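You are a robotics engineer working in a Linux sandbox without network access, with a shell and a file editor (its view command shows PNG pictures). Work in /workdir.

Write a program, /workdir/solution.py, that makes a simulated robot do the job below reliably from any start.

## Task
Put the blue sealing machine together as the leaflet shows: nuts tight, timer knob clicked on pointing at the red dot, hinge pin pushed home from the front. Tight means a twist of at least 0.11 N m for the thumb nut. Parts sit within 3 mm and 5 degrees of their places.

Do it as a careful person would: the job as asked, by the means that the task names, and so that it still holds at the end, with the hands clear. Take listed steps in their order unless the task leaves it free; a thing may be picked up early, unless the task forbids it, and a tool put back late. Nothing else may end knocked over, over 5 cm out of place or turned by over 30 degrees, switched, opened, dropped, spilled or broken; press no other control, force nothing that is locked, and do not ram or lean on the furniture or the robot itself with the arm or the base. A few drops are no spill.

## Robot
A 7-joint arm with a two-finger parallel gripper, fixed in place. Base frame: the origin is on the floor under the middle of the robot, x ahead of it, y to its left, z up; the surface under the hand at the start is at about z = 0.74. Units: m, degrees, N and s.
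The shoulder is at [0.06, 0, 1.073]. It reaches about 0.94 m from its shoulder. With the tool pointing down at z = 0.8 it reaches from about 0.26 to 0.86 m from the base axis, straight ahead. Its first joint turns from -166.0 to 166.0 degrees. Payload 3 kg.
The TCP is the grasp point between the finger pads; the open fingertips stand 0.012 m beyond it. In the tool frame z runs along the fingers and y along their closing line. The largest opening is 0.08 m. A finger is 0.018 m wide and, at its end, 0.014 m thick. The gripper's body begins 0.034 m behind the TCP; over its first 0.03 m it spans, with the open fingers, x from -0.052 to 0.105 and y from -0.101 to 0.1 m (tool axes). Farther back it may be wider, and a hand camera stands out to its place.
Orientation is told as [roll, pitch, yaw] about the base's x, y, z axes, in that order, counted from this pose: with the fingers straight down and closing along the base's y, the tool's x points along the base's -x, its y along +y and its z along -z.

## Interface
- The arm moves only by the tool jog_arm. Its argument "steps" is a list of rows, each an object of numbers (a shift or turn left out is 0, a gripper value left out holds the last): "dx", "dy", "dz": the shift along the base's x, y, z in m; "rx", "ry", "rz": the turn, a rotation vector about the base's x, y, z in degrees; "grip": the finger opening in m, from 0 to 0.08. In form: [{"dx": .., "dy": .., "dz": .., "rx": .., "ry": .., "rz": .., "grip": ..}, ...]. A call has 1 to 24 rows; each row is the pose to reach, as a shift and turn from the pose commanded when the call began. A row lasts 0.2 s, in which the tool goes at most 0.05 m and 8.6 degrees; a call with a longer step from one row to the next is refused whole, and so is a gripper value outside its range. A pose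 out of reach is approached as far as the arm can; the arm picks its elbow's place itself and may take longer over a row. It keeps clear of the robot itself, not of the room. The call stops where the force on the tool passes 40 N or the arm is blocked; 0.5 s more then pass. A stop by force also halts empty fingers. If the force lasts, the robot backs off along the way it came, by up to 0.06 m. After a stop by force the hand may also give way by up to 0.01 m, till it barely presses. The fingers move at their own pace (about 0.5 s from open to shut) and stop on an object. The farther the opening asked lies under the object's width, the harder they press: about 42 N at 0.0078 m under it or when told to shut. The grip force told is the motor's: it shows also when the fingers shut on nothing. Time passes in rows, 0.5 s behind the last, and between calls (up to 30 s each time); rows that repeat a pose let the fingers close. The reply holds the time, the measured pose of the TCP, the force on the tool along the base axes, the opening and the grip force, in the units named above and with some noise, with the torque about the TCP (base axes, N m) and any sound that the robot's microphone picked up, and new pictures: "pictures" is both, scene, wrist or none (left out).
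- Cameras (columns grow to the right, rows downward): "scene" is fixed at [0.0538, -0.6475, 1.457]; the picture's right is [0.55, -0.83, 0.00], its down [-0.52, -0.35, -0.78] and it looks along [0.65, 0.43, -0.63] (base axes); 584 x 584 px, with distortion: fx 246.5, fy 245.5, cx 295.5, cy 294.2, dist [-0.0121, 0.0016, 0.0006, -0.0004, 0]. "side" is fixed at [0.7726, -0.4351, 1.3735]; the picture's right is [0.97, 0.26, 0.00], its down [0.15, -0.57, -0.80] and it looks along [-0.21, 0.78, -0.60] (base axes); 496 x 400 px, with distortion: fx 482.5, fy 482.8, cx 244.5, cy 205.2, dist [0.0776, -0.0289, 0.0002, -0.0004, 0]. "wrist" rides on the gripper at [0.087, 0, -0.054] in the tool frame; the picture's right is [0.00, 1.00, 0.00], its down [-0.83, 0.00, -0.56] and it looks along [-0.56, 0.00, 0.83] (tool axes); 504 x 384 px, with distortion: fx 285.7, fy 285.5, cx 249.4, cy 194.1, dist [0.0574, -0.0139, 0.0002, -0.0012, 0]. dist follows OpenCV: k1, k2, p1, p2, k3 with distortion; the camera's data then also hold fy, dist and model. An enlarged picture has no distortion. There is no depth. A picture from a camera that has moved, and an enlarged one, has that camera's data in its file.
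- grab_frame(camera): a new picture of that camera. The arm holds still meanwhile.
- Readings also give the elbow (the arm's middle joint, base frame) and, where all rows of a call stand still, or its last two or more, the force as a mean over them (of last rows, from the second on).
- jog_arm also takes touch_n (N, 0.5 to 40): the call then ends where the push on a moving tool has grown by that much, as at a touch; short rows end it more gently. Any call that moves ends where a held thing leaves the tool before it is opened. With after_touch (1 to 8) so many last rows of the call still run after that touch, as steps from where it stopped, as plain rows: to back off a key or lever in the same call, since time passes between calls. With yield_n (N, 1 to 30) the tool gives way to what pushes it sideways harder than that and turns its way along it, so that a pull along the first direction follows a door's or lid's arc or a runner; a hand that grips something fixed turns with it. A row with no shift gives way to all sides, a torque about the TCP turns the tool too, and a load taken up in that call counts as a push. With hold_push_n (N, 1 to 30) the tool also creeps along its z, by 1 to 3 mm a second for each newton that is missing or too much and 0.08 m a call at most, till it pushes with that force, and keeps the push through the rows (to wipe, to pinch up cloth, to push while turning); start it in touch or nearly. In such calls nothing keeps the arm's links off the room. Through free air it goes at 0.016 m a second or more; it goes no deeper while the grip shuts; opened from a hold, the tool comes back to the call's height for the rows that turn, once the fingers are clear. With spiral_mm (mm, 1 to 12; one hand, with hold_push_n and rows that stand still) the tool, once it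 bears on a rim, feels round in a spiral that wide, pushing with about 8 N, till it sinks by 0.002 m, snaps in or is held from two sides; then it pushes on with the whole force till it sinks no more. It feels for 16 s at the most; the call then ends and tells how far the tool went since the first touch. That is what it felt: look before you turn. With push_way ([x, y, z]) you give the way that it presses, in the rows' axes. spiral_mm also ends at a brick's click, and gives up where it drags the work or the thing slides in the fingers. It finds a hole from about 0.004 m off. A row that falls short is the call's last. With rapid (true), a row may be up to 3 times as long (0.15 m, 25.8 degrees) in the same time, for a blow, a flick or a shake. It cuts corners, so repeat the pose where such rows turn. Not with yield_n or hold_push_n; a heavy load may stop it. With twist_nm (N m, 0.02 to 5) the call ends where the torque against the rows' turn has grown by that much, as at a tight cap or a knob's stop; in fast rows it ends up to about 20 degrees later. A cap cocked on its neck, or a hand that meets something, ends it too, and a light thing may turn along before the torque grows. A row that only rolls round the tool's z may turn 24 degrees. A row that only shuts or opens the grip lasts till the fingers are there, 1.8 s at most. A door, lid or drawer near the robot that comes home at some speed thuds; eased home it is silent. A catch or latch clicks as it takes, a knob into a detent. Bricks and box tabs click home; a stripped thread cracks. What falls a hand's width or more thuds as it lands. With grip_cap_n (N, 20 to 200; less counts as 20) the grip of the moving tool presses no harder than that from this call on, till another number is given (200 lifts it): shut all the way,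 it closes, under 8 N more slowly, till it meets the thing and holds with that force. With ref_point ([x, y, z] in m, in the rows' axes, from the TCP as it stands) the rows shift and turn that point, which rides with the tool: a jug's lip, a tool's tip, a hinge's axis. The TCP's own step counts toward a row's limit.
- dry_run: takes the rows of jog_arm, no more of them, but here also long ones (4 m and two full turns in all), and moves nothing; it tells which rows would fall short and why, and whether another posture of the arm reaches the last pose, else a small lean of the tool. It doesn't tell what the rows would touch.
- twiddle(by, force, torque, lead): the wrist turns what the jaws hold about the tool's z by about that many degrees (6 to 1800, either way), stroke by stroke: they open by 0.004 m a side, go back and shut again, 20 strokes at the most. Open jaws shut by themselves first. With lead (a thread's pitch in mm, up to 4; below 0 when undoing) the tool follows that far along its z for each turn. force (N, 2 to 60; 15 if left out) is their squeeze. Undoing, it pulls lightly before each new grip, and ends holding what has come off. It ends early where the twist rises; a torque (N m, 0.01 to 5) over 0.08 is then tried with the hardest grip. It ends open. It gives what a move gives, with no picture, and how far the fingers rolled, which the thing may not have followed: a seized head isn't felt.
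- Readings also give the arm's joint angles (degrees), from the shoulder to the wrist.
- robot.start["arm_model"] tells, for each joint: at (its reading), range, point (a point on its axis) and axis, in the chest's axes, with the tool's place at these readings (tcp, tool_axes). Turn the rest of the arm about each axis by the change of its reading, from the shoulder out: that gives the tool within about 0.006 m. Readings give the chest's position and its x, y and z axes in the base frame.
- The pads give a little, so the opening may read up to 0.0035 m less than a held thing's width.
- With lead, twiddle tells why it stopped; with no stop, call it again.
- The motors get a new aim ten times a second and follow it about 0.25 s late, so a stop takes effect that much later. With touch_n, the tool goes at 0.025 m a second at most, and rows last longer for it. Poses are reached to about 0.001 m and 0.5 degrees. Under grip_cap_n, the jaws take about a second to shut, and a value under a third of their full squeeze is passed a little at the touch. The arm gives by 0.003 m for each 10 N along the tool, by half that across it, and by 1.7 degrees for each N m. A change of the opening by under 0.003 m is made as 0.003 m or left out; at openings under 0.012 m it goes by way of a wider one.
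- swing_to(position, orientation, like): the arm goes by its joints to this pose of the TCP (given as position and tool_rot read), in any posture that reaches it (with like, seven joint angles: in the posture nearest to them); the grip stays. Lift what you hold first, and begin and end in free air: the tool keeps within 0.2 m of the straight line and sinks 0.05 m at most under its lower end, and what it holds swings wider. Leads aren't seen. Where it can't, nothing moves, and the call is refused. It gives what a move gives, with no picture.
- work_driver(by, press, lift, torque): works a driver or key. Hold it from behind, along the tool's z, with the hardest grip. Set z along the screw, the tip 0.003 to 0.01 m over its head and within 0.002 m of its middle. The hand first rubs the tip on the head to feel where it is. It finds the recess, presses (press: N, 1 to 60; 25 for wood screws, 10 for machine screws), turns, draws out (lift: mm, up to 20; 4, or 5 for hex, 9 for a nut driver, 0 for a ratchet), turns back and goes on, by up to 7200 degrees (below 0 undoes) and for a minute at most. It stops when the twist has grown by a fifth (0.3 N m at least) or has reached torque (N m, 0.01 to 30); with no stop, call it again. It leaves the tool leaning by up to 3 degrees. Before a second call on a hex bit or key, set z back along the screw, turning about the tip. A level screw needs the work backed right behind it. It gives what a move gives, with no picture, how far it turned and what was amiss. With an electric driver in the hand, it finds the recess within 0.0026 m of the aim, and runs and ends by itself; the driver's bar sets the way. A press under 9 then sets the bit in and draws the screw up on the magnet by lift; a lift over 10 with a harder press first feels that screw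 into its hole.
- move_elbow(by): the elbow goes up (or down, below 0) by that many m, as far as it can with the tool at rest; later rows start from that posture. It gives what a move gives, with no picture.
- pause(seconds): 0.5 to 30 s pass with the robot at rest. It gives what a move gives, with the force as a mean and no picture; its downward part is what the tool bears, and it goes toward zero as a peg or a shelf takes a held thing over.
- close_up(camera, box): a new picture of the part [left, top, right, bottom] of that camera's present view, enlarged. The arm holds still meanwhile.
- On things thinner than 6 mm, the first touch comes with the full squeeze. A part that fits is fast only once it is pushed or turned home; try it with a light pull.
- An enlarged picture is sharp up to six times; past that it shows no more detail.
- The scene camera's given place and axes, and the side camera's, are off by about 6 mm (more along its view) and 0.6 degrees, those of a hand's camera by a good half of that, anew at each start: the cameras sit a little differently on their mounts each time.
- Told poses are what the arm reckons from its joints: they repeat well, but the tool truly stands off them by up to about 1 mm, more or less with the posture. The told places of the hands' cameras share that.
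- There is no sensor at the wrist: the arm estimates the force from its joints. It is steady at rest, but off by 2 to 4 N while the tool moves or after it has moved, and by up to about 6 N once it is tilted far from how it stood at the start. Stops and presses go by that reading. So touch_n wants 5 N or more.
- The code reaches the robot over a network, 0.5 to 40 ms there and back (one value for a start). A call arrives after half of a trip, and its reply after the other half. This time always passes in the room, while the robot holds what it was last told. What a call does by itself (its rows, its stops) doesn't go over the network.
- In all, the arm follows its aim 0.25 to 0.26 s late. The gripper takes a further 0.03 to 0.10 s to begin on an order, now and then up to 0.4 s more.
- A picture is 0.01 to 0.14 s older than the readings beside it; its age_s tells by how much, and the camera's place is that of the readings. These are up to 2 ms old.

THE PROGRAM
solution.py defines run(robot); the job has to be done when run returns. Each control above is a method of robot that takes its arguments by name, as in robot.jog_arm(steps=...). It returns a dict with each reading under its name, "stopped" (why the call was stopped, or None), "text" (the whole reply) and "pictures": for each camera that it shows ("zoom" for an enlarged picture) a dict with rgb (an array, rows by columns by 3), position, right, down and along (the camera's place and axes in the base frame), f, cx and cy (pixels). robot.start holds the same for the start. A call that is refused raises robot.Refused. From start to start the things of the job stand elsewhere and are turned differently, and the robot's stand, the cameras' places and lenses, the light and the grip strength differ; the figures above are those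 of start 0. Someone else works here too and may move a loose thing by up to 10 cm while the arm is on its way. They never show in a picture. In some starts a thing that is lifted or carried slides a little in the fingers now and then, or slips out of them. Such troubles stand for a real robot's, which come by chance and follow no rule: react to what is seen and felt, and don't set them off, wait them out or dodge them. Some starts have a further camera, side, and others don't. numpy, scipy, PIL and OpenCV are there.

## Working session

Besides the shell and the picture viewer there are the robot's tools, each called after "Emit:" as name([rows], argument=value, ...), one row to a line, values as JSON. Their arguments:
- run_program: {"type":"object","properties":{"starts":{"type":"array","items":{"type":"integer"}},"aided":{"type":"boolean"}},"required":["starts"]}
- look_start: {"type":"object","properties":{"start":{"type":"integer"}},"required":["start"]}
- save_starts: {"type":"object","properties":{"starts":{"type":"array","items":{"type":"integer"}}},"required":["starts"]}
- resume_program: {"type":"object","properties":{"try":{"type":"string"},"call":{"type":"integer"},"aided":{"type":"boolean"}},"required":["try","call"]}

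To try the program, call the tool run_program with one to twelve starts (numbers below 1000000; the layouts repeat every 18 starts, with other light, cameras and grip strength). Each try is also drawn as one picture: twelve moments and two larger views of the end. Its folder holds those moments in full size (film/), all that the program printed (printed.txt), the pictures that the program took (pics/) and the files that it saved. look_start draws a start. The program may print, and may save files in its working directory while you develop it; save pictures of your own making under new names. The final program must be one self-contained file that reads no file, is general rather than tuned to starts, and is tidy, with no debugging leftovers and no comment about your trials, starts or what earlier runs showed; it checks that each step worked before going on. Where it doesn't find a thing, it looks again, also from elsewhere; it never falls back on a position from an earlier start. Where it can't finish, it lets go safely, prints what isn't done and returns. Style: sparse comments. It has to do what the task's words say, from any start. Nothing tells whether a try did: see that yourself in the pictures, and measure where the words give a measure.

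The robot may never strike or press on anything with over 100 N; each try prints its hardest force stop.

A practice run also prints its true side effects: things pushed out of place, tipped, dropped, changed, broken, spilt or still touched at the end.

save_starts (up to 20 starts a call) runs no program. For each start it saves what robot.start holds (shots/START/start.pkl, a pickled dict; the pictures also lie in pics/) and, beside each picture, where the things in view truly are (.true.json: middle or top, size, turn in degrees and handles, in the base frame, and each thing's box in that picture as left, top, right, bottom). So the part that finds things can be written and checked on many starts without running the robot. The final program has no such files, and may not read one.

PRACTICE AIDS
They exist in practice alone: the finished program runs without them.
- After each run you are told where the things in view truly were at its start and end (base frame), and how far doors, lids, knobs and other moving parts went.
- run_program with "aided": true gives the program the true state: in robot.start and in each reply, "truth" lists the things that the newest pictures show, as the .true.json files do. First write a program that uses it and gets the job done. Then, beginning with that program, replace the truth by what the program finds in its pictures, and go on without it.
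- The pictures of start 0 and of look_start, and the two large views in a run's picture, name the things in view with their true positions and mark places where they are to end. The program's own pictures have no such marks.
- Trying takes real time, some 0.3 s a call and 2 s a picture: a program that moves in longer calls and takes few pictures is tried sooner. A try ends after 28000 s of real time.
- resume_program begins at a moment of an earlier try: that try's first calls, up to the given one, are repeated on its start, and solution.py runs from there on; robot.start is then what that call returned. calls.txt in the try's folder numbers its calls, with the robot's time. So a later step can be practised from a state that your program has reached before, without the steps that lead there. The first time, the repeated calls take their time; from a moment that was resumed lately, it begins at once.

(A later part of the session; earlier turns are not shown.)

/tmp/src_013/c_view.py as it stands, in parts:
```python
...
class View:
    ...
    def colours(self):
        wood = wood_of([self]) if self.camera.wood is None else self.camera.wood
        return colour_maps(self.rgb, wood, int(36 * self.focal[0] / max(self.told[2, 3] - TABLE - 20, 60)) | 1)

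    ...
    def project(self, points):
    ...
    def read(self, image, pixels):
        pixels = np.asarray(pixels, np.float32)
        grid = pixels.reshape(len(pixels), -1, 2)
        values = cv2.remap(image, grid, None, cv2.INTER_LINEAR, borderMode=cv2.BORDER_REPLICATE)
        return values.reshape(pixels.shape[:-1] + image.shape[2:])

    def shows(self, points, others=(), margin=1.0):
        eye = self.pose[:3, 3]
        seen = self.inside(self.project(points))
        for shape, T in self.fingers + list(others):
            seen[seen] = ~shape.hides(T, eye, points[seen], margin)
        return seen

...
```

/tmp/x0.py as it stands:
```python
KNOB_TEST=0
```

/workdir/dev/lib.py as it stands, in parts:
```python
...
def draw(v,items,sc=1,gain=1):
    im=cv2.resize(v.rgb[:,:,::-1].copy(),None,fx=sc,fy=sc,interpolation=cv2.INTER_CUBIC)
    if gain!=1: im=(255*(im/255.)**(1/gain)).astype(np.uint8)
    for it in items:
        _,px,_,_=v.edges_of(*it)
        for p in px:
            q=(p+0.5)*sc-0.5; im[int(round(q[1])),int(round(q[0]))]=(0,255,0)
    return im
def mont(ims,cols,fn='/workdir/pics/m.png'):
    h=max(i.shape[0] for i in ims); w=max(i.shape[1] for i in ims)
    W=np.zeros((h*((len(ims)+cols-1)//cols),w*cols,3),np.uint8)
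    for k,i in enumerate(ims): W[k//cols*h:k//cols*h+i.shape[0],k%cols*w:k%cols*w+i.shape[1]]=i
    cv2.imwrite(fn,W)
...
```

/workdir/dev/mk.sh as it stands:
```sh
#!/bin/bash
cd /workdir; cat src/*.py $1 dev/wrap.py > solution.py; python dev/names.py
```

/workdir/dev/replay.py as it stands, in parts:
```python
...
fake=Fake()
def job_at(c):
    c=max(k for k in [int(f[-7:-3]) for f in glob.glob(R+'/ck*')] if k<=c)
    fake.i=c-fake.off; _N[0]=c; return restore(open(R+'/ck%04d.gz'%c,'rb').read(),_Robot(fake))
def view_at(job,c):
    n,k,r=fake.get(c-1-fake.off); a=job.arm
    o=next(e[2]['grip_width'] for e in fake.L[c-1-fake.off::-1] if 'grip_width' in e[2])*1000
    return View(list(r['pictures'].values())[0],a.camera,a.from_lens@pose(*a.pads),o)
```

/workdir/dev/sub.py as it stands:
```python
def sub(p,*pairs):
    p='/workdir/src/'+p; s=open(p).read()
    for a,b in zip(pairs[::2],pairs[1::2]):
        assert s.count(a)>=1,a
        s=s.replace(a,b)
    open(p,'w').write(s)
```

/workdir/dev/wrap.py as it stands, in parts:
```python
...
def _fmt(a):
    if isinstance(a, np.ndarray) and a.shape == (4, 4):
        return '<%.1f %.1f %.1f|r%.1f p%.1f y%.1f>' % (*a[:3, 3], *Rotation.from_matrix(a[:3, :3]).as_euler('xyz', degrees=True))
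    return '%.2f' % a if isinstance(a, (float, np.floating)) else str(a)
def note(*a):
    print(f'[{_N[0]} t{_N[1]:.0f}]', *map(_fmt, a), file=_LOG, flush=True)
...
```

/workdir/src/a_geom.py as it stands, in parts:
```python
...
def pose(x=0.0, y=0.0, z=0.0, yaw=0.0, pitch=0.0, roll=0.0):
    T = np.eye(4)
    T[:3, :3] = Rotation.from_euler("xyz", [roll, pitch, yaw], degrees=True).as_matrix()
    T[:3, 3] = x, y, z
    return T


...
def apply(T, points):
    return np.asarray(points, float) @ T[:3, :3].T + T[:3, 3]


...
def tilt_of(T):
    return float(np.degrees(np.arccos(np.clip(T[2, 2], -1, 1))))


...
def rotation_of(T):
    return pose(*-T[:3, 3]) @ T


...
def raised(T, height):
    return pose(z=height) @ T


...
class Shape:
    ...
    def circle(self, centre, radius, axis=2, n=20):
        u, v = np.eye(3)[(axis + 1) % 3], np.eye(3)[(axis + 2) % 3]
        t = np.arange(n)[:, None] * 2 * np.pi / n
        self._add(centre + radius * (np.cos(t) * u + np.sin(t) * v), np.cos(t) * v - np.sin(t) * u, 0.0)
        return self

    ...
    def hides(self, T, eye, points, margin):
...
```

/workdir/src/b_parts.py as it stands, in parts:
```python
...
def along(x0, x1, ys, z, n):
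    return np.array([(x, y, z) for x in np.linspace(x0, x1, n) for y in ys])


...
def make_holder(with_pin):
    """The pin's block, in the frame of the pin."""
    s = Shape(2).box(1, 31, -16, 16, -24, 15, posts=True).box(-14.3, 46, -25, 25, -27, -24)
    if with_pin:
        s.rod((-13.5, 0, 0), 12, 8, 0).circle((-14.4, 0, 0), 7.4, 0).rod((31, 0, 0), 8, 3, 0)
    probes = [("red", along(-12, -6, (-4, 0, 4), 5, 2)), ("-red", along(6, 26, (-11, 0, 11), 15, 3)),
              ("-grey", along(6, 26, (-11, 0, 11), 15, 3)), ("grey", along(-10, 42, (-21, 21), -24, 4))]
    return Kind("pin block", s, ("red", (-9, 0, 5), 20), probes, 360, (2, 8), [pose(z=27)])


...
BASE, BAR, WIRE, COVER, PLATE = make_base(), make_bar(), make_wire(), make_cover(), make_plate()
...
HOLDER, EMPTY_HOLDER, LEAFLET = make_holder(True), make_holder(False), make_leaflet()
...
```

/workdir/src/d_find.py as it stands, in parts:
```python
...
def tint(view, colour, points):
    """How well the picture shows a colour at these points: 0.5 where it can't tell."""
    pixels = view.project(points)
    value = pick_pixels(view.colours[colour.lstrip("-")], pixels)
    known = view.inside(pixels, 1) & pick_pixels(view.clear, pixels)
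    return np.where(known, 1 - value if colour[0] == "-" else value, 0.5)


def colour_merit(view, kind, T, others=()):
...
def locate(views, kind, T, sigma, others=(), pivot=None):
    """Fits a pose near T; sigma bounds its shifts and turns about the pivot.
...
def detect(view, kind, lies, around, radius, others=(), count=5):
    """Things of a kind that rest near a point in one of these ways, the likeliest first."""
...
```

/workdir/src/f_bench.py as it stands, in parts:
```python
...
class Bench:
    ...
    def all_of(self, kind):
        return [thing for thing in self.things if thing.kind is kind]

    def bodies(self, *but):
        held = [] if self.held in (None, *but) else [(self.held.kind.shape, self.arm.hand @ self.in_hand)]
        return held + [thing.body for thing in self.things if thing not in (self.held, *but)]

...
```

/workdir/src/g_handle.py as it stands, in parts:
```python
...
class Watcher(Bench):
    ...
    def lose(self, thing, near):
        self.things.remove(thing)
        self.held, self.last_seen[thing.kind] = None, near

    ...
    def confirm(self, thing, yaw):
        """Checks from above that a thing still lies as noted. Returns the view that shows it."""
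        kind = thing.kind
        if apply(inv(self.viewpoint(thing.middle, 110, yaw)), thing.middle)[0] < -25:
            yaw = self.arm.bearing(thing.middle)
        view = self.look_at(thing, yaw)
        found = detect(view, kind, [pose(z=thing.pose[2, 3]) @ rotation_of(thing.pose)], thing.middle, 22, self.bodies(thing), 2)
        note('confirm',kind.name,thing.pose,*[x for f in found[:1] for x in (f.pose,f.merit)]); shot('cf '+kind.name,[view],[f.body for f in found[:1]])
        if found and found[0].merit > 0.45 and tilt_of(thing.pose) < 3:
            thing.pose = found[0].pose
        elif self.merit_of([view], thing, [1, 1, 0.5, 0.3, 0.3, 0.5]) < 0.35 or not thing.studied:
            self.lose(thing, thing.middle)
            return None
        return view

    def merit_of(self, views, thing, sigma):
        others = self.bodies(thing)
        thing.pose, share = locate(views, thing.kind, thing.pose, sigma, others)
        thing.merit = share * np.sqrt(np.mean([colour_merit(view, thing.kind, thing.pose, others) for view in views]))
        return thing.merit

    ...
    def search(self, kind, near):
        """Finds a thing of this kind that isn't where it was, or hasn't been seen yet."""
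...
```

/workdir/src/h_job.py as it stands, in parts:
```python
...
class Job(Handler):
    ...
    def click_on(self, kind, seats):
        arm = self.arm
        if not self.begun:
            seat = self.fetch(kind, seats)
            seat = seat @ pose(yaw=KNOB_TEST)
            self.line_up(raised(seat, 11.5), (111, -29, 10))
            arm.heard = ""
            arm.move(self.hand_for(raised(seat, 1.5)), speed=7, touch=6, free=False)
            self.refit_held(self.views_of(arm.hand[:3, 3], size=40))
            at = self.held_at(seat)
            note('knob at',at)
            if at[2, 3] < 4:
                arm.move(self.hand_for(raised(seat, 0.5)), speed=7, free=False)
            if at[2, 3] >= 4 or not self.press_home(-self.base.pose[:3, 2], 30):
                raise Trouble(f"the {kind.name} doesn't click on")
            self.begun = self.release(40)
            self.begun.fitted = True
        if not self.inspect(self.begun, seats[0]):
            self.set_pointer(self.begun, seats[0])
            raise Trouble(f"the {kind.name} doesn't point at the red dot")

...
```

```bash
cd /workdir; cat dev/replay.py dev/lib.py dev/res.sh; for s in 0 3 5; do echo == $s; grep '^\[' runs/016_start$s/log.txt | grep -i 'pin' | cut -c1-170 | head -12; ls runs/016_start$s | grep -i 'block\|cf' | tail -5; done
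```

```text
# usage: exec after setting RUN; gives job_at(call), view_at(call)
import os,glob,pickle
R=f'/workdir/runs/{RUN}'; os.makedirs('/tmp/w',exist_ok=True); os.chdir('/tmp/w')
exec(open('/workdir/dev/lib.py').read()); exec(open('/workdir/dev/wrap.py').read()); _LOG=sys.stdout
class Fake:
    Refused=type('Refused',(Exception,),{})
    def __init__(s):
        f=open(R+'/replies.pkl','rb'); s.start=pickle.load(f); s.L=[]
        P=[p for p in sorted(glob.glob(R+'/pics/*.png'),key=lambda p:int(p.split('/')[-1].split('_')[0])) if not p.split('/')[-1].startswith('000_')]
        try:
            while True: s.L.append(pickle.load(f))
        except EOFError: pass
        W=[p for e in s.L for p in e[2]['pictures'].values()]
        for p,fn in zip(W,P[-len(W):]): p['file']=fn
        s.off=min([int(f[-7:-3]) for f in glob.glob(R+'/ck*')]) if 'arm_model' not in s.start or 'b64decode' in open(R+'/solution.py').read() else 0; s.i=0
    def get(s,i):
        n,k,r=s.L[i]
        for p in r['pictures'].values(): p['rgb']=cv2.imread(p['file'])[:,:,::-1]
        return n,k,r
    def __getattr__(s,name):
        def call(**k):
            n,_,r=s.get(s.i); s.i+=1; assert n==name,('diverged',s.i+s.off,n,name); return r
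        return call
fake=Fake()
def job_at(c):
    c=max(k for k in [int(f[-7:-3]) for f in glob.glob(R+'/ck*')] if k<=c)
    fake.i=c-fake.off; _N[0]=c; return restore(open(R+'/ck%04d.gz'%c,'rb').read(),_Robot(fake))
def view_at(job,c):
    n,k,r=fake.get(c-1-fake.off); a=job.arm
    o=next(e[2]['grip_width'] for e in fake.L[c-1-fake.off::-1] if 'grip_width' in e[2])*1000
    return View(list(r['pictures'].values())[0],a.camera,a.from_lens@pose(*a.pads),o)
import pickle, sys, glob, time
for f in sorted(glob.glob('/workdir/src/[a-y]*.py')): exec(compile(open(f).read(),f,'exec'))
np.set_printoptions(precision=2,suppress=True,linewidth=170)
def draw(v,items,sc=1,gain=1):
    im=cv2.resize(v.rgb[:,:,::-1].copy(),None,fx=sc,fy=sc,interpolation=cv2.INTER_CUBIC)
    if gain!=1: im=(255*(im/255.)**(1/gain)).astype(np.uint8)
    for it in items:
        _,px,_,_=v.edges_of(*it)
        for p in px:
            q=(p+0.5)*sc-0.5; im[int(round(q[1])),int(round(q[0]))]=(0,255,0)
    return im
def mont(ims,cols,fn='/workdir/pics/m.png'):
    h=max(i.shape[0] for i in ims); w=max(i.shape[1] for i in ims)
    W=np.zeros((h*((len(ims)+cols-1)//cols),w*cols,3),np.uint8)
    for k,i in enumerate(ims): W[k//cols*h:k//cols*h+i.shape[0],k%cols*w:k%cols*w+i.shape[1]]=i
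    cv2.imwrite(fn,W)
TRUE={'sealer base':(BASE,pose(19.5,0,9.8)),'insulating bar':(BAR,pose(z=-2.5)),'heating wire':(WIRE,pose(z=-1)),'wire cover':(COVER,pose(z=-4.4)),'clamp plate':(PLATE,pose(z=-1.5)),
 'thumb nut':(NUT,pose(z=-7.5)),'timer knob':(KNOB,pose(z=-8.5)),'pressing arm':(LEVER,pose(-136.5,0,5)),'pin block':(HOLDER,pose(0,0,6,90)@pose(-15.5)),'sealer leaflet':(LEAFLET,pose(0,-93,-133))}
def true_pose(t): return pose(*np.array(t['centre'])*1000,t['yaw'])@TRUE[t['name']][1]
import json
def load(run,cam,opening=80):
    out=[]
    for f in sorted(glob.glob(f'/workdir/runs/{run}/pics/*.png')):
        if 'scene' in f or 'side' in f: continue
        out.append(f)
    return out
def view_of(f,cam,H=None,opening=80):
    p=json.load(open(f[:-4]+'.json')); p['rgb']=cv2.imread(f)[:,:,::-1]
    v=View(p,cam)
    if H is not None: v=View(p,cam,H,opening)
    return v
#!/bin/bash
# res.sh RUN CALL : builds a solution.py that goes on from that checkpoint
cd /workdir; python - <<P > /tmp/res.py
import base64
print("def run(robot):\n    import base64\n    _N[0]=$2\n    restore(base64.b64decode(%r), robot).assemble()" % base64.b64encode(open('runs/$1/ck%04d.gz' % $2,'rb').read()))
P
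dev/mk.sh /tmp/res.py
== 0
[111 t139] STEP 1 hinge pin
[141 t196] TROUBLE no pin block is to be seen
v0024_cf.jpg
v0032_cf.jpg
v0055_cf.jpg
v0091_cf.jpg
== 3
[127 t185] STEP 1 hinge pin
[130 t192] confirm pin block <599.1 -3.5 768.2|r-0.0 p-0.0 y18.9> <599.5 -1.4 767.0|r-0.0 p-0.0 y18.3> 0.41
[132 t193] candidate pin block <600.0 -1.5 766.6|r0.0 p-0.0 y18.1> 0.42
[138 t200] study pin block <599.1 -1.5 767.9|r0.0 p-0.1 y18.6> [0.4, 0.39]
[179 t284] TROUBLE no pin block is to be seen
v0093_cf.jpg
v0107_cf.jpg
v0130_block.jpg
v0130_cf.jpg
v0138_block.jpg
== 5
[134 t174] STEP 1 hinge pin
[137 t181] confirm pin block <517.0 132.5 768.5|r0.0 p-0.0 y-11.8> <517.7 132.5 767.7|r0.0 p0.0 y-12.4> 0.35
[145 t194] candidate pin block <517.0 132.6 767.8|r-0.0 p0.0 y-12.6> 0.42
[152 t207] study pin block <517.1 132.6 768.3|r-0.1 p-0.1 y-12.4> [0.33, 0.32]
[186 t274] TROUBLE no pin block is to be seen
v0097_cf.jpg
v0113_cf.jpg
v0137_block.jpg
v0137_cf.jpg
v0152_block.jpg
```

```bash
cd /workdir; cat > /tmp/t.py <<'E'
ims=[]
for RUN,c in (('016_start3',130),('016_start5',137)):
    exec(open('/workdir/dev/replay.py').read()); locate=_locate
    job=job_at(c); v=view_at(job,c)
    h=job.all_of(HOLDER)[0]
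    f=detect(v,HOLDER,[pose(z=h.pose[2,3])@rotation_of(h.pose)],h.middle,22,job.bodies(h),2)[0]
    T=f.pose
    print(locate([v],HOLDER,T,[1,1,1,.1,.1,1],job.bodies(h))[1])
    im=draw(v,[f.body],1)
    for colour,local in HOLDER.probes:
        p=apply(T,local); seen=v.shows(p,job.bodies(h),-1)&~HOLDER.shape.hides(T,v.pose[:3,3],p,-1)
        print(colour,seen*1,tint(v,colour,p))
        for q in v.project(p): cv2.circle(im,(int(q[0]),int(q[1])),3,(255,0,255),1)
    ims.append(im)
mont(ims,2)
E
python /tmp/t.py
```

```text
0.7967974461921562
red [0 0 0 0 0 0] [1. 1. 1. 1. 1. 1.]
-red [1 1 1 1 1 1 1 1 1] [1. 1. 1. 1. 1. 1. 1. 1. 1.]
-grey [1 1 1 1 1 1 1 1 1] [1. 1. 1. 1. 1. 1. 1. 1. 1.]
grey [1 1 1 1 0 1 0 1] [1. 1. 1. 1. 0. 1. 0. 1.]
0.7853312686980662
red [0 0 0 0 0 0] [1. 1. 1. 1. 1. 1.]
-red [1 1 1 1 1 1 1 1 1] [1. 1. 1. 1. 1. 1. 1. 1. 1.]
-grey [1 1 1 1 1 1 1 1 1] [1. 1. 1. 1. 1. 1. 1. 1. 1.]
grey [1 1 1 1 1 1 1 1] [1.   1.   1.   1.   1.   0.72 1.   0.88]
```

View /workdir/pics/m.png

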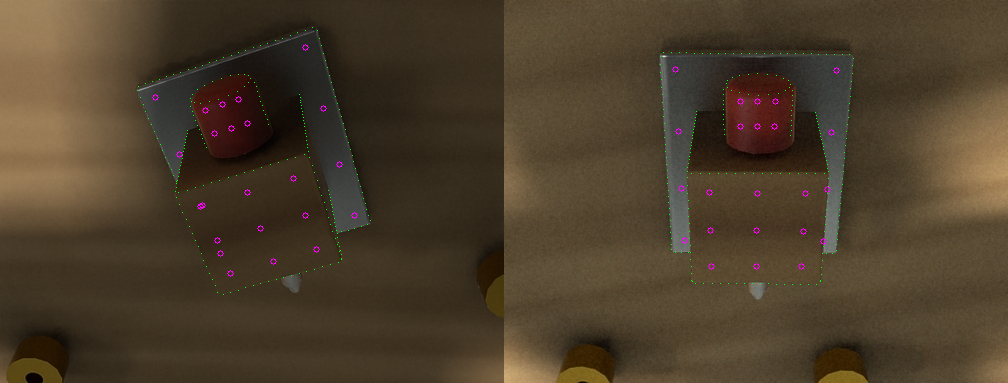

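```bash
cd /workdir; cat > /tmp/s.py <<'E'
exec(open('dev/sub.py').read())
sub('b_parts.py','("red", along(-12, -6, (-4, 0, 4), 5, 2))','("red", along(-12, -6, (-3, 0, 3), 7.3, 2))')
E
python /tmp/s.py; cat > /tmp/t.py <<'E'
RUN='016_start0'
exec(open('/workdir/dev/replay.py').read()); locate=_locate
job=job_at(111)
ims=[]
for i,(n,k,r) in enumerate(fake.L):
    if n=='grab_frame' and (i<14 or i>110):
        v=view_at(job,i+1); eye=v.pose
        ahead = eye[:3, 3] + eye[:3, 2] * min(560,(job.table - eye[2, 3]) / eye[2, 2])
        f=detect(v,HOLDER,[raised(HOLDER.lies[0],job.table)],ahead,420,job.bodies(),4)
        print(i+1,[(_fmt(t.pose),round(t.merit,2)) for t in f[:2]])
        ims.append(draw(v,[t.body for t in f[:1]],1,1.4))
mont(ims[2:11],3)
E
python /tmp/t.py; grep -i block runs/016_start0/*.txt | head -3
```

```text
2 [('<841.5 281.1 768.0|r-0.0 p0.0 y-56.5>', np.float64(0.1)), ('<835.6 281.5 768.0|r0.0 p-0.0 y-118.8>', np.float64(0.04))]
4 [('<845.9 294.3 767.9|r-0.0 p0.0 y12.9>', np.float64(0.01))]
6 [('<838.9 280.5 768.2|r-0.0 p0.0 y-72.0>', np.float64(0.1)), ('<844.2 284.7 767.9|r0.0 p0.0 y-23.8>', np.float64(0.06))]
8 [('<469.9 98.6 767.5|r-0.0 p0.0 y29.7>', np.float32(0.63)), ('<469.8 89.3 767.8|r-0.0 p-0.0 y-40.5>', np.float32(0.04))]
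10 [('<832.2 281.9 767.9|r-0.0 p0.0 y-120.3>', np.float64(0.12)), ('<839.1 277.3 767.8|r-0.0 p-0.0 y-71.3>', np.float64(0.07))]
13 []
113 [('<554.4 -198.0 768.6|r0.0 p0.0 y-178.4>', np.float32(0.1)), ('<829.9 293.2 767.7|r0.0 p-0.0 y153.7>', np.float32(0.0))]
115 [('<840.4 280.6 767.9|r-0.0 p0.0 y-63.0>', np.float64(0.07)), ('<847.8 290.2 767.9|r-0.0 p0.0 y7.4>', np.float64(0.03))]
117 [('<834.8 275.7 767.9|r-0.0 p-0.0 y-125.6>', np.float32(0.0))]
120 [('<843.1 280.3 767.8|r0.0 p-0.0 y-22.2>', np.float64(0.1))]
122 [('<732.7 -513.9 767.9|r0.0 p0.0 y-7.9>', np.float32(0.19)), ('<665.1 -566.5 767.7|r-0.0 p0.0 y73.5>', np.float32(0.18))]
124 [('<841.2 282.4 767.8|r0.0 p0.0 y-71.5>', np.float64(0.11)), ('<845.6 285.8 767.9|r0.0 p-0.0 y-7.7>', np.float64(0.02))]
126 [('<839.7 276.8 768.0|r0.0 p0.0 y-72.8>', np.float64(0.13)), ('<847.6 287.4 768.0|r0.0 p0.0 y0.3>', np.float64(0.02))]
128 []
130 []
133 [('<471.6 99.6 767.3|r0.0 p-0.0 y28.8>', np.float32(0.64)), ('<457.2 89.8 767.9|r0.0 p-0.0 y-152.3>', np.float32(0.04))]
135 [('<471.6 99.4 767.4|r0.0 p-0.0 y29.8>', np.float32(0.64)), ('<452.9 90.9 767.9|r-0.0 p0.0 y-160.3>', np.float32(0.1))]
137 [('<470.6 99.2 767.8|r0.0 p-0.0 y28.7>', np.float32(0.76)), ('<458.8 94.4 767.8|r-0.0 p-0.0 y-167.1>', np.float32(0.1))]
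139 [('<470.6 98.2 767.9|r-0.0 p-0.0 y30.5>', np.float32(0.7)), ('<452.3 91.3 767.7|r0.0 p-0.0 y-166.9>', np.float32(0.09))]
141 []
runs/016_start0/log.txt:[141 t196] TROUBLE no pin block is to be seen
runs/016_start0/printed.txt:Gave up: no pin block is to be seen. Not fitted: hinge pin.
```

View /workdir/pics/m.png

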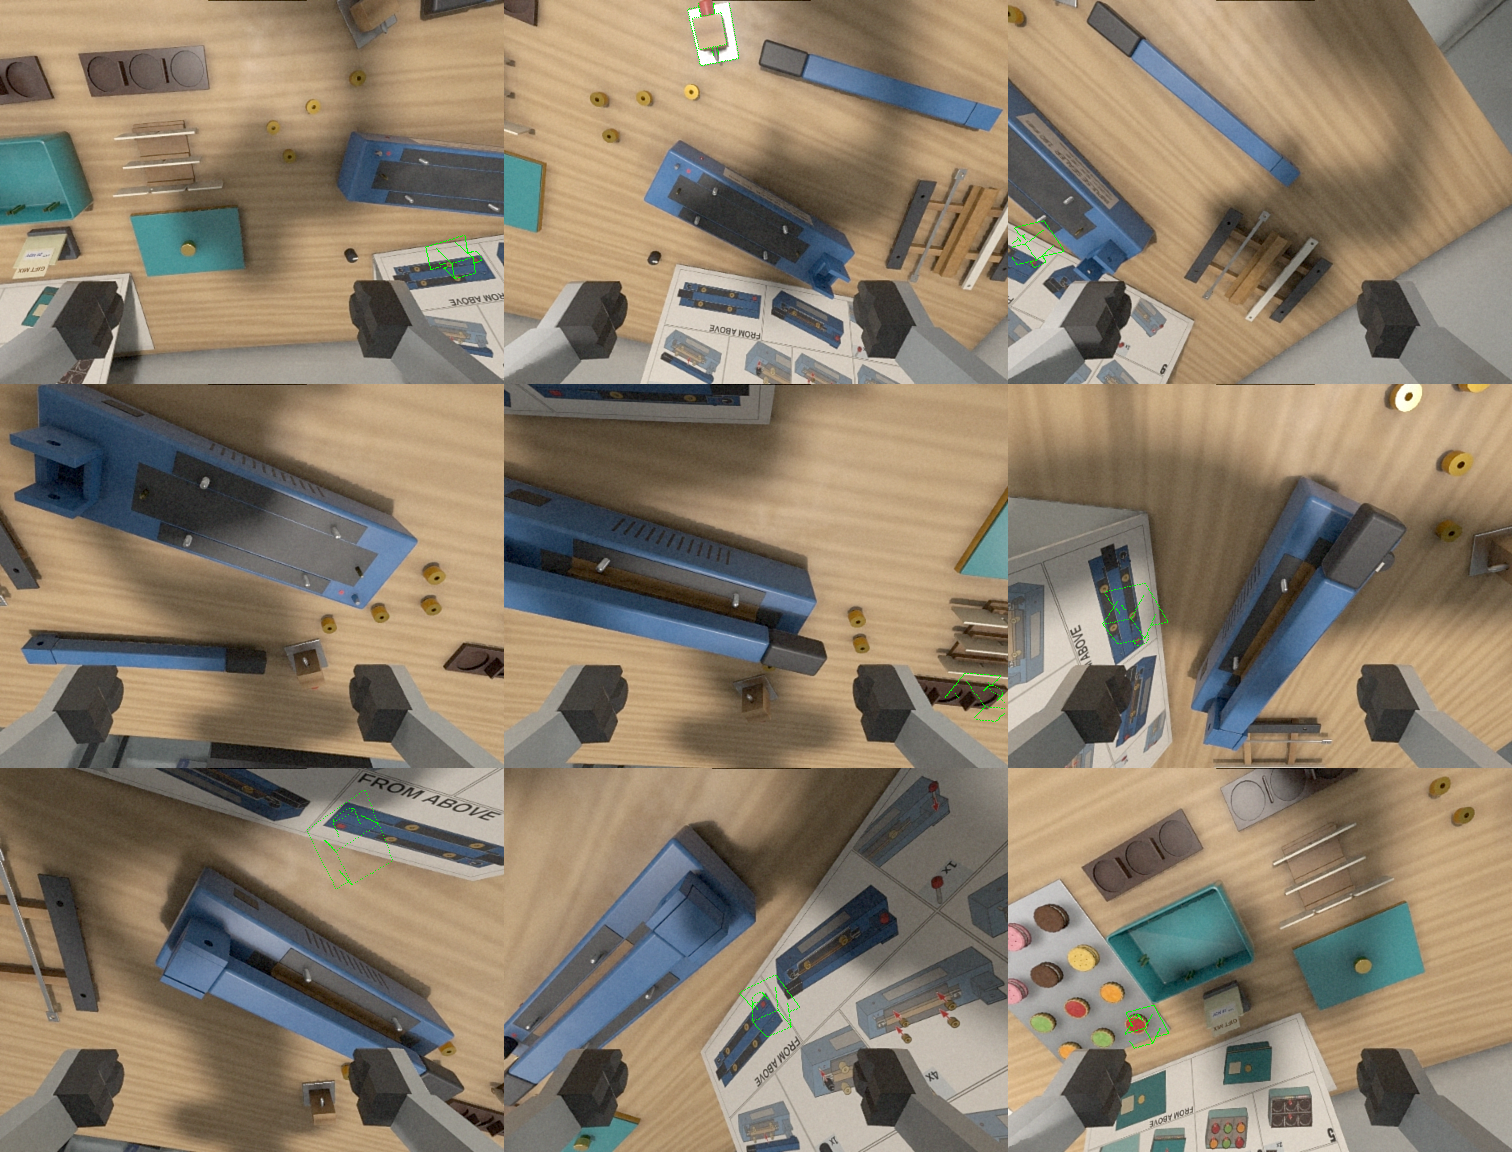

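```bash
cd /workdir; grep 'confirm wire' runs/016_start*/log.txt | cut -c1-170; cat > /tmp/t.py <<'E'
ims=[]
import re as _re
for RUN in ('016_start0','016_start3','016_start5'):
    exec(open('/workdir/dev/replay.py').read()); locate=_locate
    c=int(_re.search(r'\[(\d+) t\d+\] confirm wire',open(R+'/log.txt').read())[1])
    job=job_at(c); v=view_at(job,c)
    h=job.all_of(COVER)[0]
    T,share=locate([v],COVER,h.pose,[2,2,1,.3,.3,1],job.bodies(h))
    print(_fmt(T),share,colour_merit(v,COVER,T,job.bodies(h)))
    for colour,local in COVER.probes:
        p=apply(T,local); print(colour,tint(v,colour,p).mean())
    ims+=[draw(v,[(COVER.shape,T)],1,1.3),cv2.cvtColor(np.uint8(255*v.colours['tan']),cv2.COLOR_GRAY2BGR)]
mont(ims,2)
E
python /tmp/t.py
```

```text
runs/016_start0/log.txt:[24 t54] confirm wire cover <616.0 556.0 753.0|r0.0 p-0.0 y12.8> <633.5 566.2 753.3|r0.0 p-0.0 y119.7> 0.15
runs/016_start0/log.txt:[32 t68] confirm wire cover <615.6 555.2 753.8|r-0.0 p0.3 y13.0> <616.6 555.3 752.9|r-0.0 p0.3 y-167.0> 0.57
runs/016_start3/log.txt:[26 t56] confirm wire cover <638.2 472.5 753.6|r-0.0 p0.0 y165.4> <641.3 479.3 752.8|r-0.0 p0.0 y-19.4> 0.15
runs/016_start3/log.txt:[34 t72] confirm wire cover <638.5 473.6 753.8|r-0.1 p-0.3 y165.6> <638.6 477.2 753.6|r-0.1 p-0.3 y-19.4> 0.14
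runs/016_start5/log.txt:[24 t54] confirm wire cover <555.1 596.0 753.4|r-0.0 p-0.0 y170.3> <554.1 596.2 754.2|r-0.0 p-0.0 y-9.9> 0.69
<615.4 556.4 752.7|r0.0 p0.0 y13.1> 0.8865387820434786 0.54404175
tan 0.8539348
tan 0.8648049
-tan 0.73669773
-tan 0.75
<637.7 474.0 753.6|r-0.0 p0.0 y165.5> 0.9261227498010878 0.47592816
tan 0.85800683
tan 0.85457206
-tan 0.6490856
-tan 0.75
<554.1 596.2 754.0|r-0.0 p0.1 y170.2> 0.8967498600886401 0.61743706
tan 0.87099284
tan 0.85417587
-tan 0.8299096
-tan 0.75
```

View /workdir/pics/m.png

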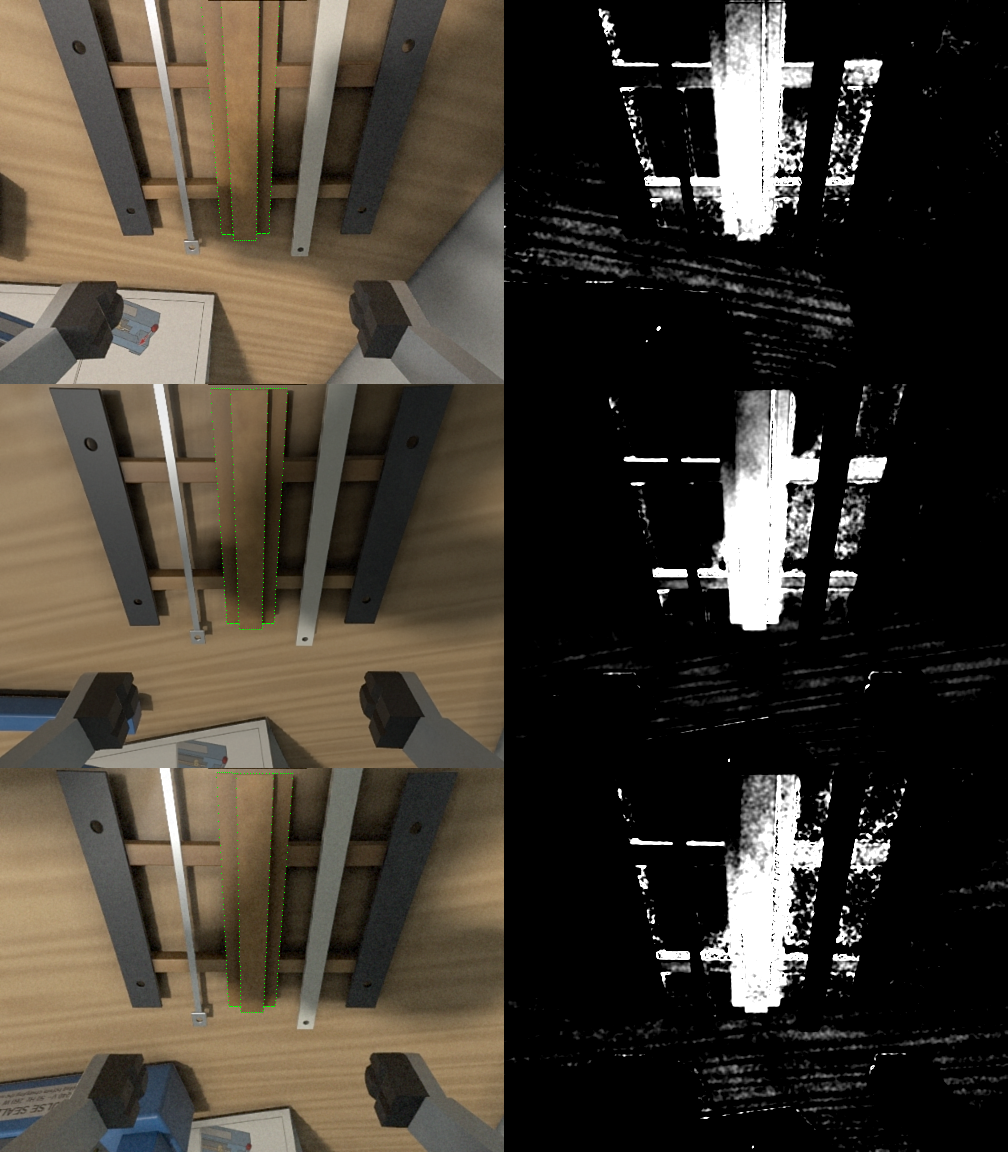

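```bash
cd /workdir; cat > /tmp/s.py <<'E'
exec(open('dev/sub.py').read())
s=open('src/g_handle.py').read()
a=s.index("        found = detect(view, kind, [pose(z=thing.pose[2, 3])"); b=s.index("            self.lose(thing, thing.middle)\n            return None")
s=s[:a]+'''        lies = [pose(z=thing.pose[2, 3]) @ rotation_of(thing.pose)] if tilt_of(thing.pose) < 3 else []
        found = detect(view, kind, lies, thing.middle, 22, self.bodies(thing), 2)
        self.merit_of([view], thing, [2, 2, 0.7, 0.3, 0.3, 1])
        best = max([thing] + found, key=lambda guess: guess.merit)
        note('confirm',kind.name,thing.pose,thing.merit,*[x for f in found[:1] for x in (f.pose,f.merit)])
        thing.pose = best.pose
        if best.merit < (0.35 if thing.studied else 0.45):
'''+s[b:]
open('src/g_handle.py','w').write(s)
sub('h_job.py','            seat = seat @ pose(yaw=KNOB_TEST)\n','')
E
python /tmp/s.py; cat > /tmp/x.py <<'E'
_J=Job.__init__
def _i(s,r):
    _J(s,r); s.steps=s.steps[2:3]+s.steps[-2:]
Job.__init__=_i
E
dev/mk.sh /tmp/x.py
```

```text
(no output)
```

Emit:
run_program(starts=[0,3,5,10], aided=true)

```text
start 0: the program ran to its end; ended at 139 s after 115 calls; force stops 0; side effects: none; picture: runs/017_start0/film.png
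truly, at the start (base frame, m): sealer base middle [0.695, 0.236, 0.788], turned -102.0 degrees; insulating bar middle [0.606, 0.602, 0.754], turned 13.0 degrees; heating wire middle [0.626, 0.514, 0.753], turned 13.0 degrees; wire cover middle [0.616, 0.557, 0.756], turned 13.0 degrees; clamp plate middle [0.596, 0.644, 0.753], turned 13.0 degrees; clamp plate middle [0.635, 0.474, 0.753], turned 13.0 degrees; pressing arm middle [0.471, 0.321, 0.755], turned -85.0 degrees; hinge pin middle [0.485, 0.108, 0.767], turned -60.0 degrees; thumb nut middle [0.556, 0.1, 0.747], turned 87.0 degrees; thumb nut middle [0.585, 0.044, 0.747], turned 86.0 degrees; thumb nut middle [0.65, 0.011, 0.747], turned 88.0 degrees; thumb nut middle [0.607, -0.009, 0.747], turned 116.0 degrees; timer knob middle [0.834, 0.109, 0.748], turned -80.0 degrees; short divider middle [0.6, -0.166, 0.759], turned -90.0 degrees; tartlet insert middle [0.525, -0.166, 0.751], turned -91.0 degrees; short divider middle [0.64, -0.166, 0.759], turned -90.0 degrees
truly, at the end (base frame, m): sealer base middle [0.698, 0.236, 0.788], turned -103.0 degrees; insulating bar middle [0.606, 0.602, 0.754], turned 13.0 degrees; heating wire middle [0.626, 0.514, 0.753], turned 13.0 degrees; wire cover middle [0.693, 0.217, 0.802], turned 77.0 degrees; clamp plate middle [0.596, 0.644, 0.753], turned 13.0 degrees; clamp plate middle [0.635, 0.474, 0.753], turned 13.0 degrees; pressing arm middle [0.696, 0.225, 0.822], turned -103.0 degrees; hinge pin middle [0.721, 0.359, 0.825], turned -103.0 degrees; thumb nut middle [0.556, 0.1, 0.747], turned 87.0 degrees; thumb nut middle [0.585, 0.044, 0.747], turned 86.0 degrees; thumb nut middle [0.65, 0.011, 0.747], turned 88.0 degrees; thumb nut middle [0.607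, -0.009, 0.747], turned 116.0 degrees; timer knob middle [0.834, 0.109, 0.748], turned -80.0 degrees; sealer leaflet middle [0.908, 0.366, 0.873], turned -84.0 degrees; parts rest middle [0.616, 0.558, 0.746], turned -77.0 degrees; pin block middle [0.485, 0.108, 0.761], turned -60.0 degrees

start 3: the program ran to its end; ended at 274 s after 188 calls; force stops 0; side effects: none; picture: runs/017_start3/film.png
truly, at the start (base frame, m): sealer base middle [0.491, 0.127, 0.788], turned 84.0 degrees; insulating bar middle [0.652, 0.52, 0.754], turned -14.0 degrees; heating wire middle [0.629, 0.431, 0.753], turned -14.0 degrees; wire cover middle [0.64, 0.475, 0.756], turned -14.0 degrees; clamp plate middle [0.663, 0.561, 0.753], turned -14.0 degrees; clamp plate middle [0.619, 0.392, 0.753], turned -14.0 degrees; pressing arm middle [0.753, 0.168, 0.755], turned -111.0 degrees; hinge pin middle [0.615, 0.004, 0.767], turned -72.0 degrees; thumb nut middle [0.654, 0.08, 0.747], turned 65.0 degrees; thumb nut middle [0.687, -0.069, 0.747], turned 78.0 degrees; thumb nut middle [0.737, -0.012, 0.747], turned 21.0 degrees; thumb nut middle [0.855, -0.072, 0.747], turned 123.0 degrees; timer knob middle [0.891, -0.029, 0.748], turned -171.0 degrees; parts rest middle [0.641, 0.476, 0.746], turned -104.0 degrees
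truly, at the end (base frame, m): sealer base middle [0.491, 0.127, 0.788], turned 84.0 degrees; insulating bar middle [0.652, 0.52, 0.754], turned -14.0 degrees; heating wire middle [0.629, 0.431, 0.753], turned -14.0 degrees; wire cover middle [0.493, 0.148, 0.802], turned 84.0 degrees; clamp plate middle [0.663, 0.561, 0.753], turned -14.0 degrees; clamp plate middle [0.619, 0.392, 0.753], turned -14.0 degrees; pressing arm middle [0.492, 0.138, 0.823], turned 84.0 degrees; hinge pin middle [0.615, 0.004, 0.767], turned -72.0 degrees; thumb nut middle [0.654, 0.08, 0.747], turned 65.0 degrees; thumb nut middle [0.687, -0.069, 0.747], turned 78.0 degrees; thumb nut middle [0.737, -0.012, 0.747], turned 21.0 degrees; thumb nut middle [0.855, -0.072, 0.747], turned 123.0 degrees; timer knob middle [0.891, -0.029, 0.748], turned -171.0 degrees; pin block middle [0.616, 0.004, 0.761], turned -72.0 degrees; tartlet insert middle [0.575, -0.216, 0.751], turned -91.0 degrees; short divider middle [0.65, -0.216, 0.759], turned -90.0 degrees
Gave up: the hinge pin can't be taken as it lies. Not fitted: hinge pin.

start 5: the program ran to its end; ended at 154 s after 122 calls; force stops 0; side effects: none; picture: runs/017_start5/film.png
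truly, at the start (base frame, m): sealer base middle [0.743, 0.34, 0.788], turned -90.0 degrees; insulating bar middle [0.561, 0.641, 0.754], turned -10.0 degrees; heating wire middle [0.545, 0.552, 0.753], turned -10.0 degrees; wire cover middle [0.553, 0.596, 0.756], turned -10.0 degrees; clamp plate middle [0.568, 0.684, 0.753], turned -10.0 degrees; clamp plate middle [0.538, 0.511, 0.753], turned -10.0 degrees; pressing arm middle [0.523, 0.291, 0.755], turned 143.0 degrees; hinge pin middle [0.53, 0.13, 0.767], turned -102.0 degrees; thumb nut middle [0.61, 0.142, 0.747], turned 164.0 degrees; thumb nut middle [0.591, 0.06, 0.747], turned 100.0 degrees; thumb nut middle [0.804, 0.147, 0.747], turned 110.0 degrees; thumb nut middle [0.653, 0.07, 0.747], turned 84.0 degrees; timer knob middle [0.727, 0.139, 0.748], turned -65.0 degrees; tartlet insert middle [0.525, -0.066, 0.751], turned -91.0 degrees; short divider middle [0.6, -0.066, 0.759], turned -90.0 degrees; short divider middle [0.64, -0.066, 0.759], turned -90.0 degrees
truly, at the end (base frame, m): sealer base middle [0.743, 0.34, 0.788], turned -90.0 degrees; insulating bar middle [0.561, 0.641, 0.754], turned -10.0 degrees; heating wire middle [0.545, 0.552, 0.753], turned -10.0 degrees; wire cover middle [0.743, 0.321, 0.802], turned 90.0 degrees; clamp plate middle [0.568, 0.684, 0.753], turned -10.0 degrees; clamp plate middle [0.538, 0.511, 0.753], turned -10.0 degrees; pressing arm middle [0.743, 0.329, 0.822], turned -90.0 degrees; hinge pin middle [0.732, 0.466, 0.826], turned -92.0 degrees; thumb nut middle [0.61, 0.142, 0.747], turned 164.0 degrees; thumb nut middle [0.591, 0.06, 0.747], turned 100.0 degrees; thumb nut middle [0.804, 0.147, 0.747], turned 110.0 degrees; thumb nut middle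 [0.653, 0.07, 0.747], turned 84.0 degrees; timer knob middle [0.727, 0.139, 0.748], turned -65.0 degrees; parts rest middle [0.553, 0.597, 0.746], turned -100.0 degrees; sealer leaflet middle [0.916, 0.395, 0.873], turned -86.0 degrees; pin block middle [0.53, 0.129, 0.761], turned -102.0 degrees

start 10: the program ran to its end; ended at 139 s after 119 calls; force stops 0; side effects: none; picture: runs/017_start10/film.png
truly, at the start (base frame, m): sealer base middle [0.794, 0.184, 0.788], turned -97.0 degrees; insulating bar middle [0.642, 0.549, 0.754], turned 5.0 degrees; heating wire middle [0.65, 0.458, 0.753], turned 5.0 degrees; wire cover middle [0.646, 0.503, 0.756], turned 5.0 degrees; clamp plate middle [0.638, 0.592, 0.753], turned 5.0 degrees; clamp plate middle [0.654, 0.418, 0.753], turned 5.0 degrees; pressing arm middle [0.531, 0.234, 0.755], turned -138.0 degrees; hinge pin middle [0.495, 0.053, 0.767], turned -57.0 degrees; thumb nut middle [0.698, 0.11, 0.747], turned 67.0 degrees; thumb nut middle [0.62, -0.066, 0.747], turned 64.0 degrees; thumb nut middle [0.704, 0.063, 0.747], turned 94.0 degrees; thumb nut middle [0.608, -0.011, 0.747], turned 76.0 degrees; timer knob middle [0.79, -0.028, 0.748], turned -17.0 degrees; tartlet insert middle [0.575, -0.216, 0.751], turned -91.0 degrees
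truly, at the end (base frame, m): sealer base middle [0.797, 0.184, 0.788], turned -99.0 degrees; insulating bar middle [0.642, 0.549, 0.754], turned 5.0 degrees; heating wire middle [0.65, 0.458, 0.753], turned 5.0 degrees; wire cover middle [0.795, 0.164, 0.802], turned 82.0 degrees; clamp plate middle [0.638, 0.592, 0.753], turned 5.0 degrees; clamp plate middle [0.654, 0.418, 0.753], turned 5.0 degrees; pressing arm middle [0.795, 0.172, 0.822], turned -99.0 degrees; hinge pin middle [0.773, 0.39, 0.746], turned 35.0 degrees; thumb nut middle [0.698, 0.11, 0.747], turned 67.0 degrees; thumb nut middle [0.62, -0.066, 0.747], turned 64.0 degrees; thumb nut middle [0.704, 0.063, 0.747], turned 94.0 degrees; thumb nut middle [0.608, -0.011, 0.747], turned 76.0 degrees; timer knob middle [0.79, -0.028, 0.748], turned -17.0 degrees; sealer leaflet middle [0.971, 0.201, 0.873], turned -89.0 degrees; parts rest middle [0.646, 0.504, 0.746], turned -85.0 degrees; pin block middle [0.495, 0.053, 0.761], turned -57.0 degrees
```

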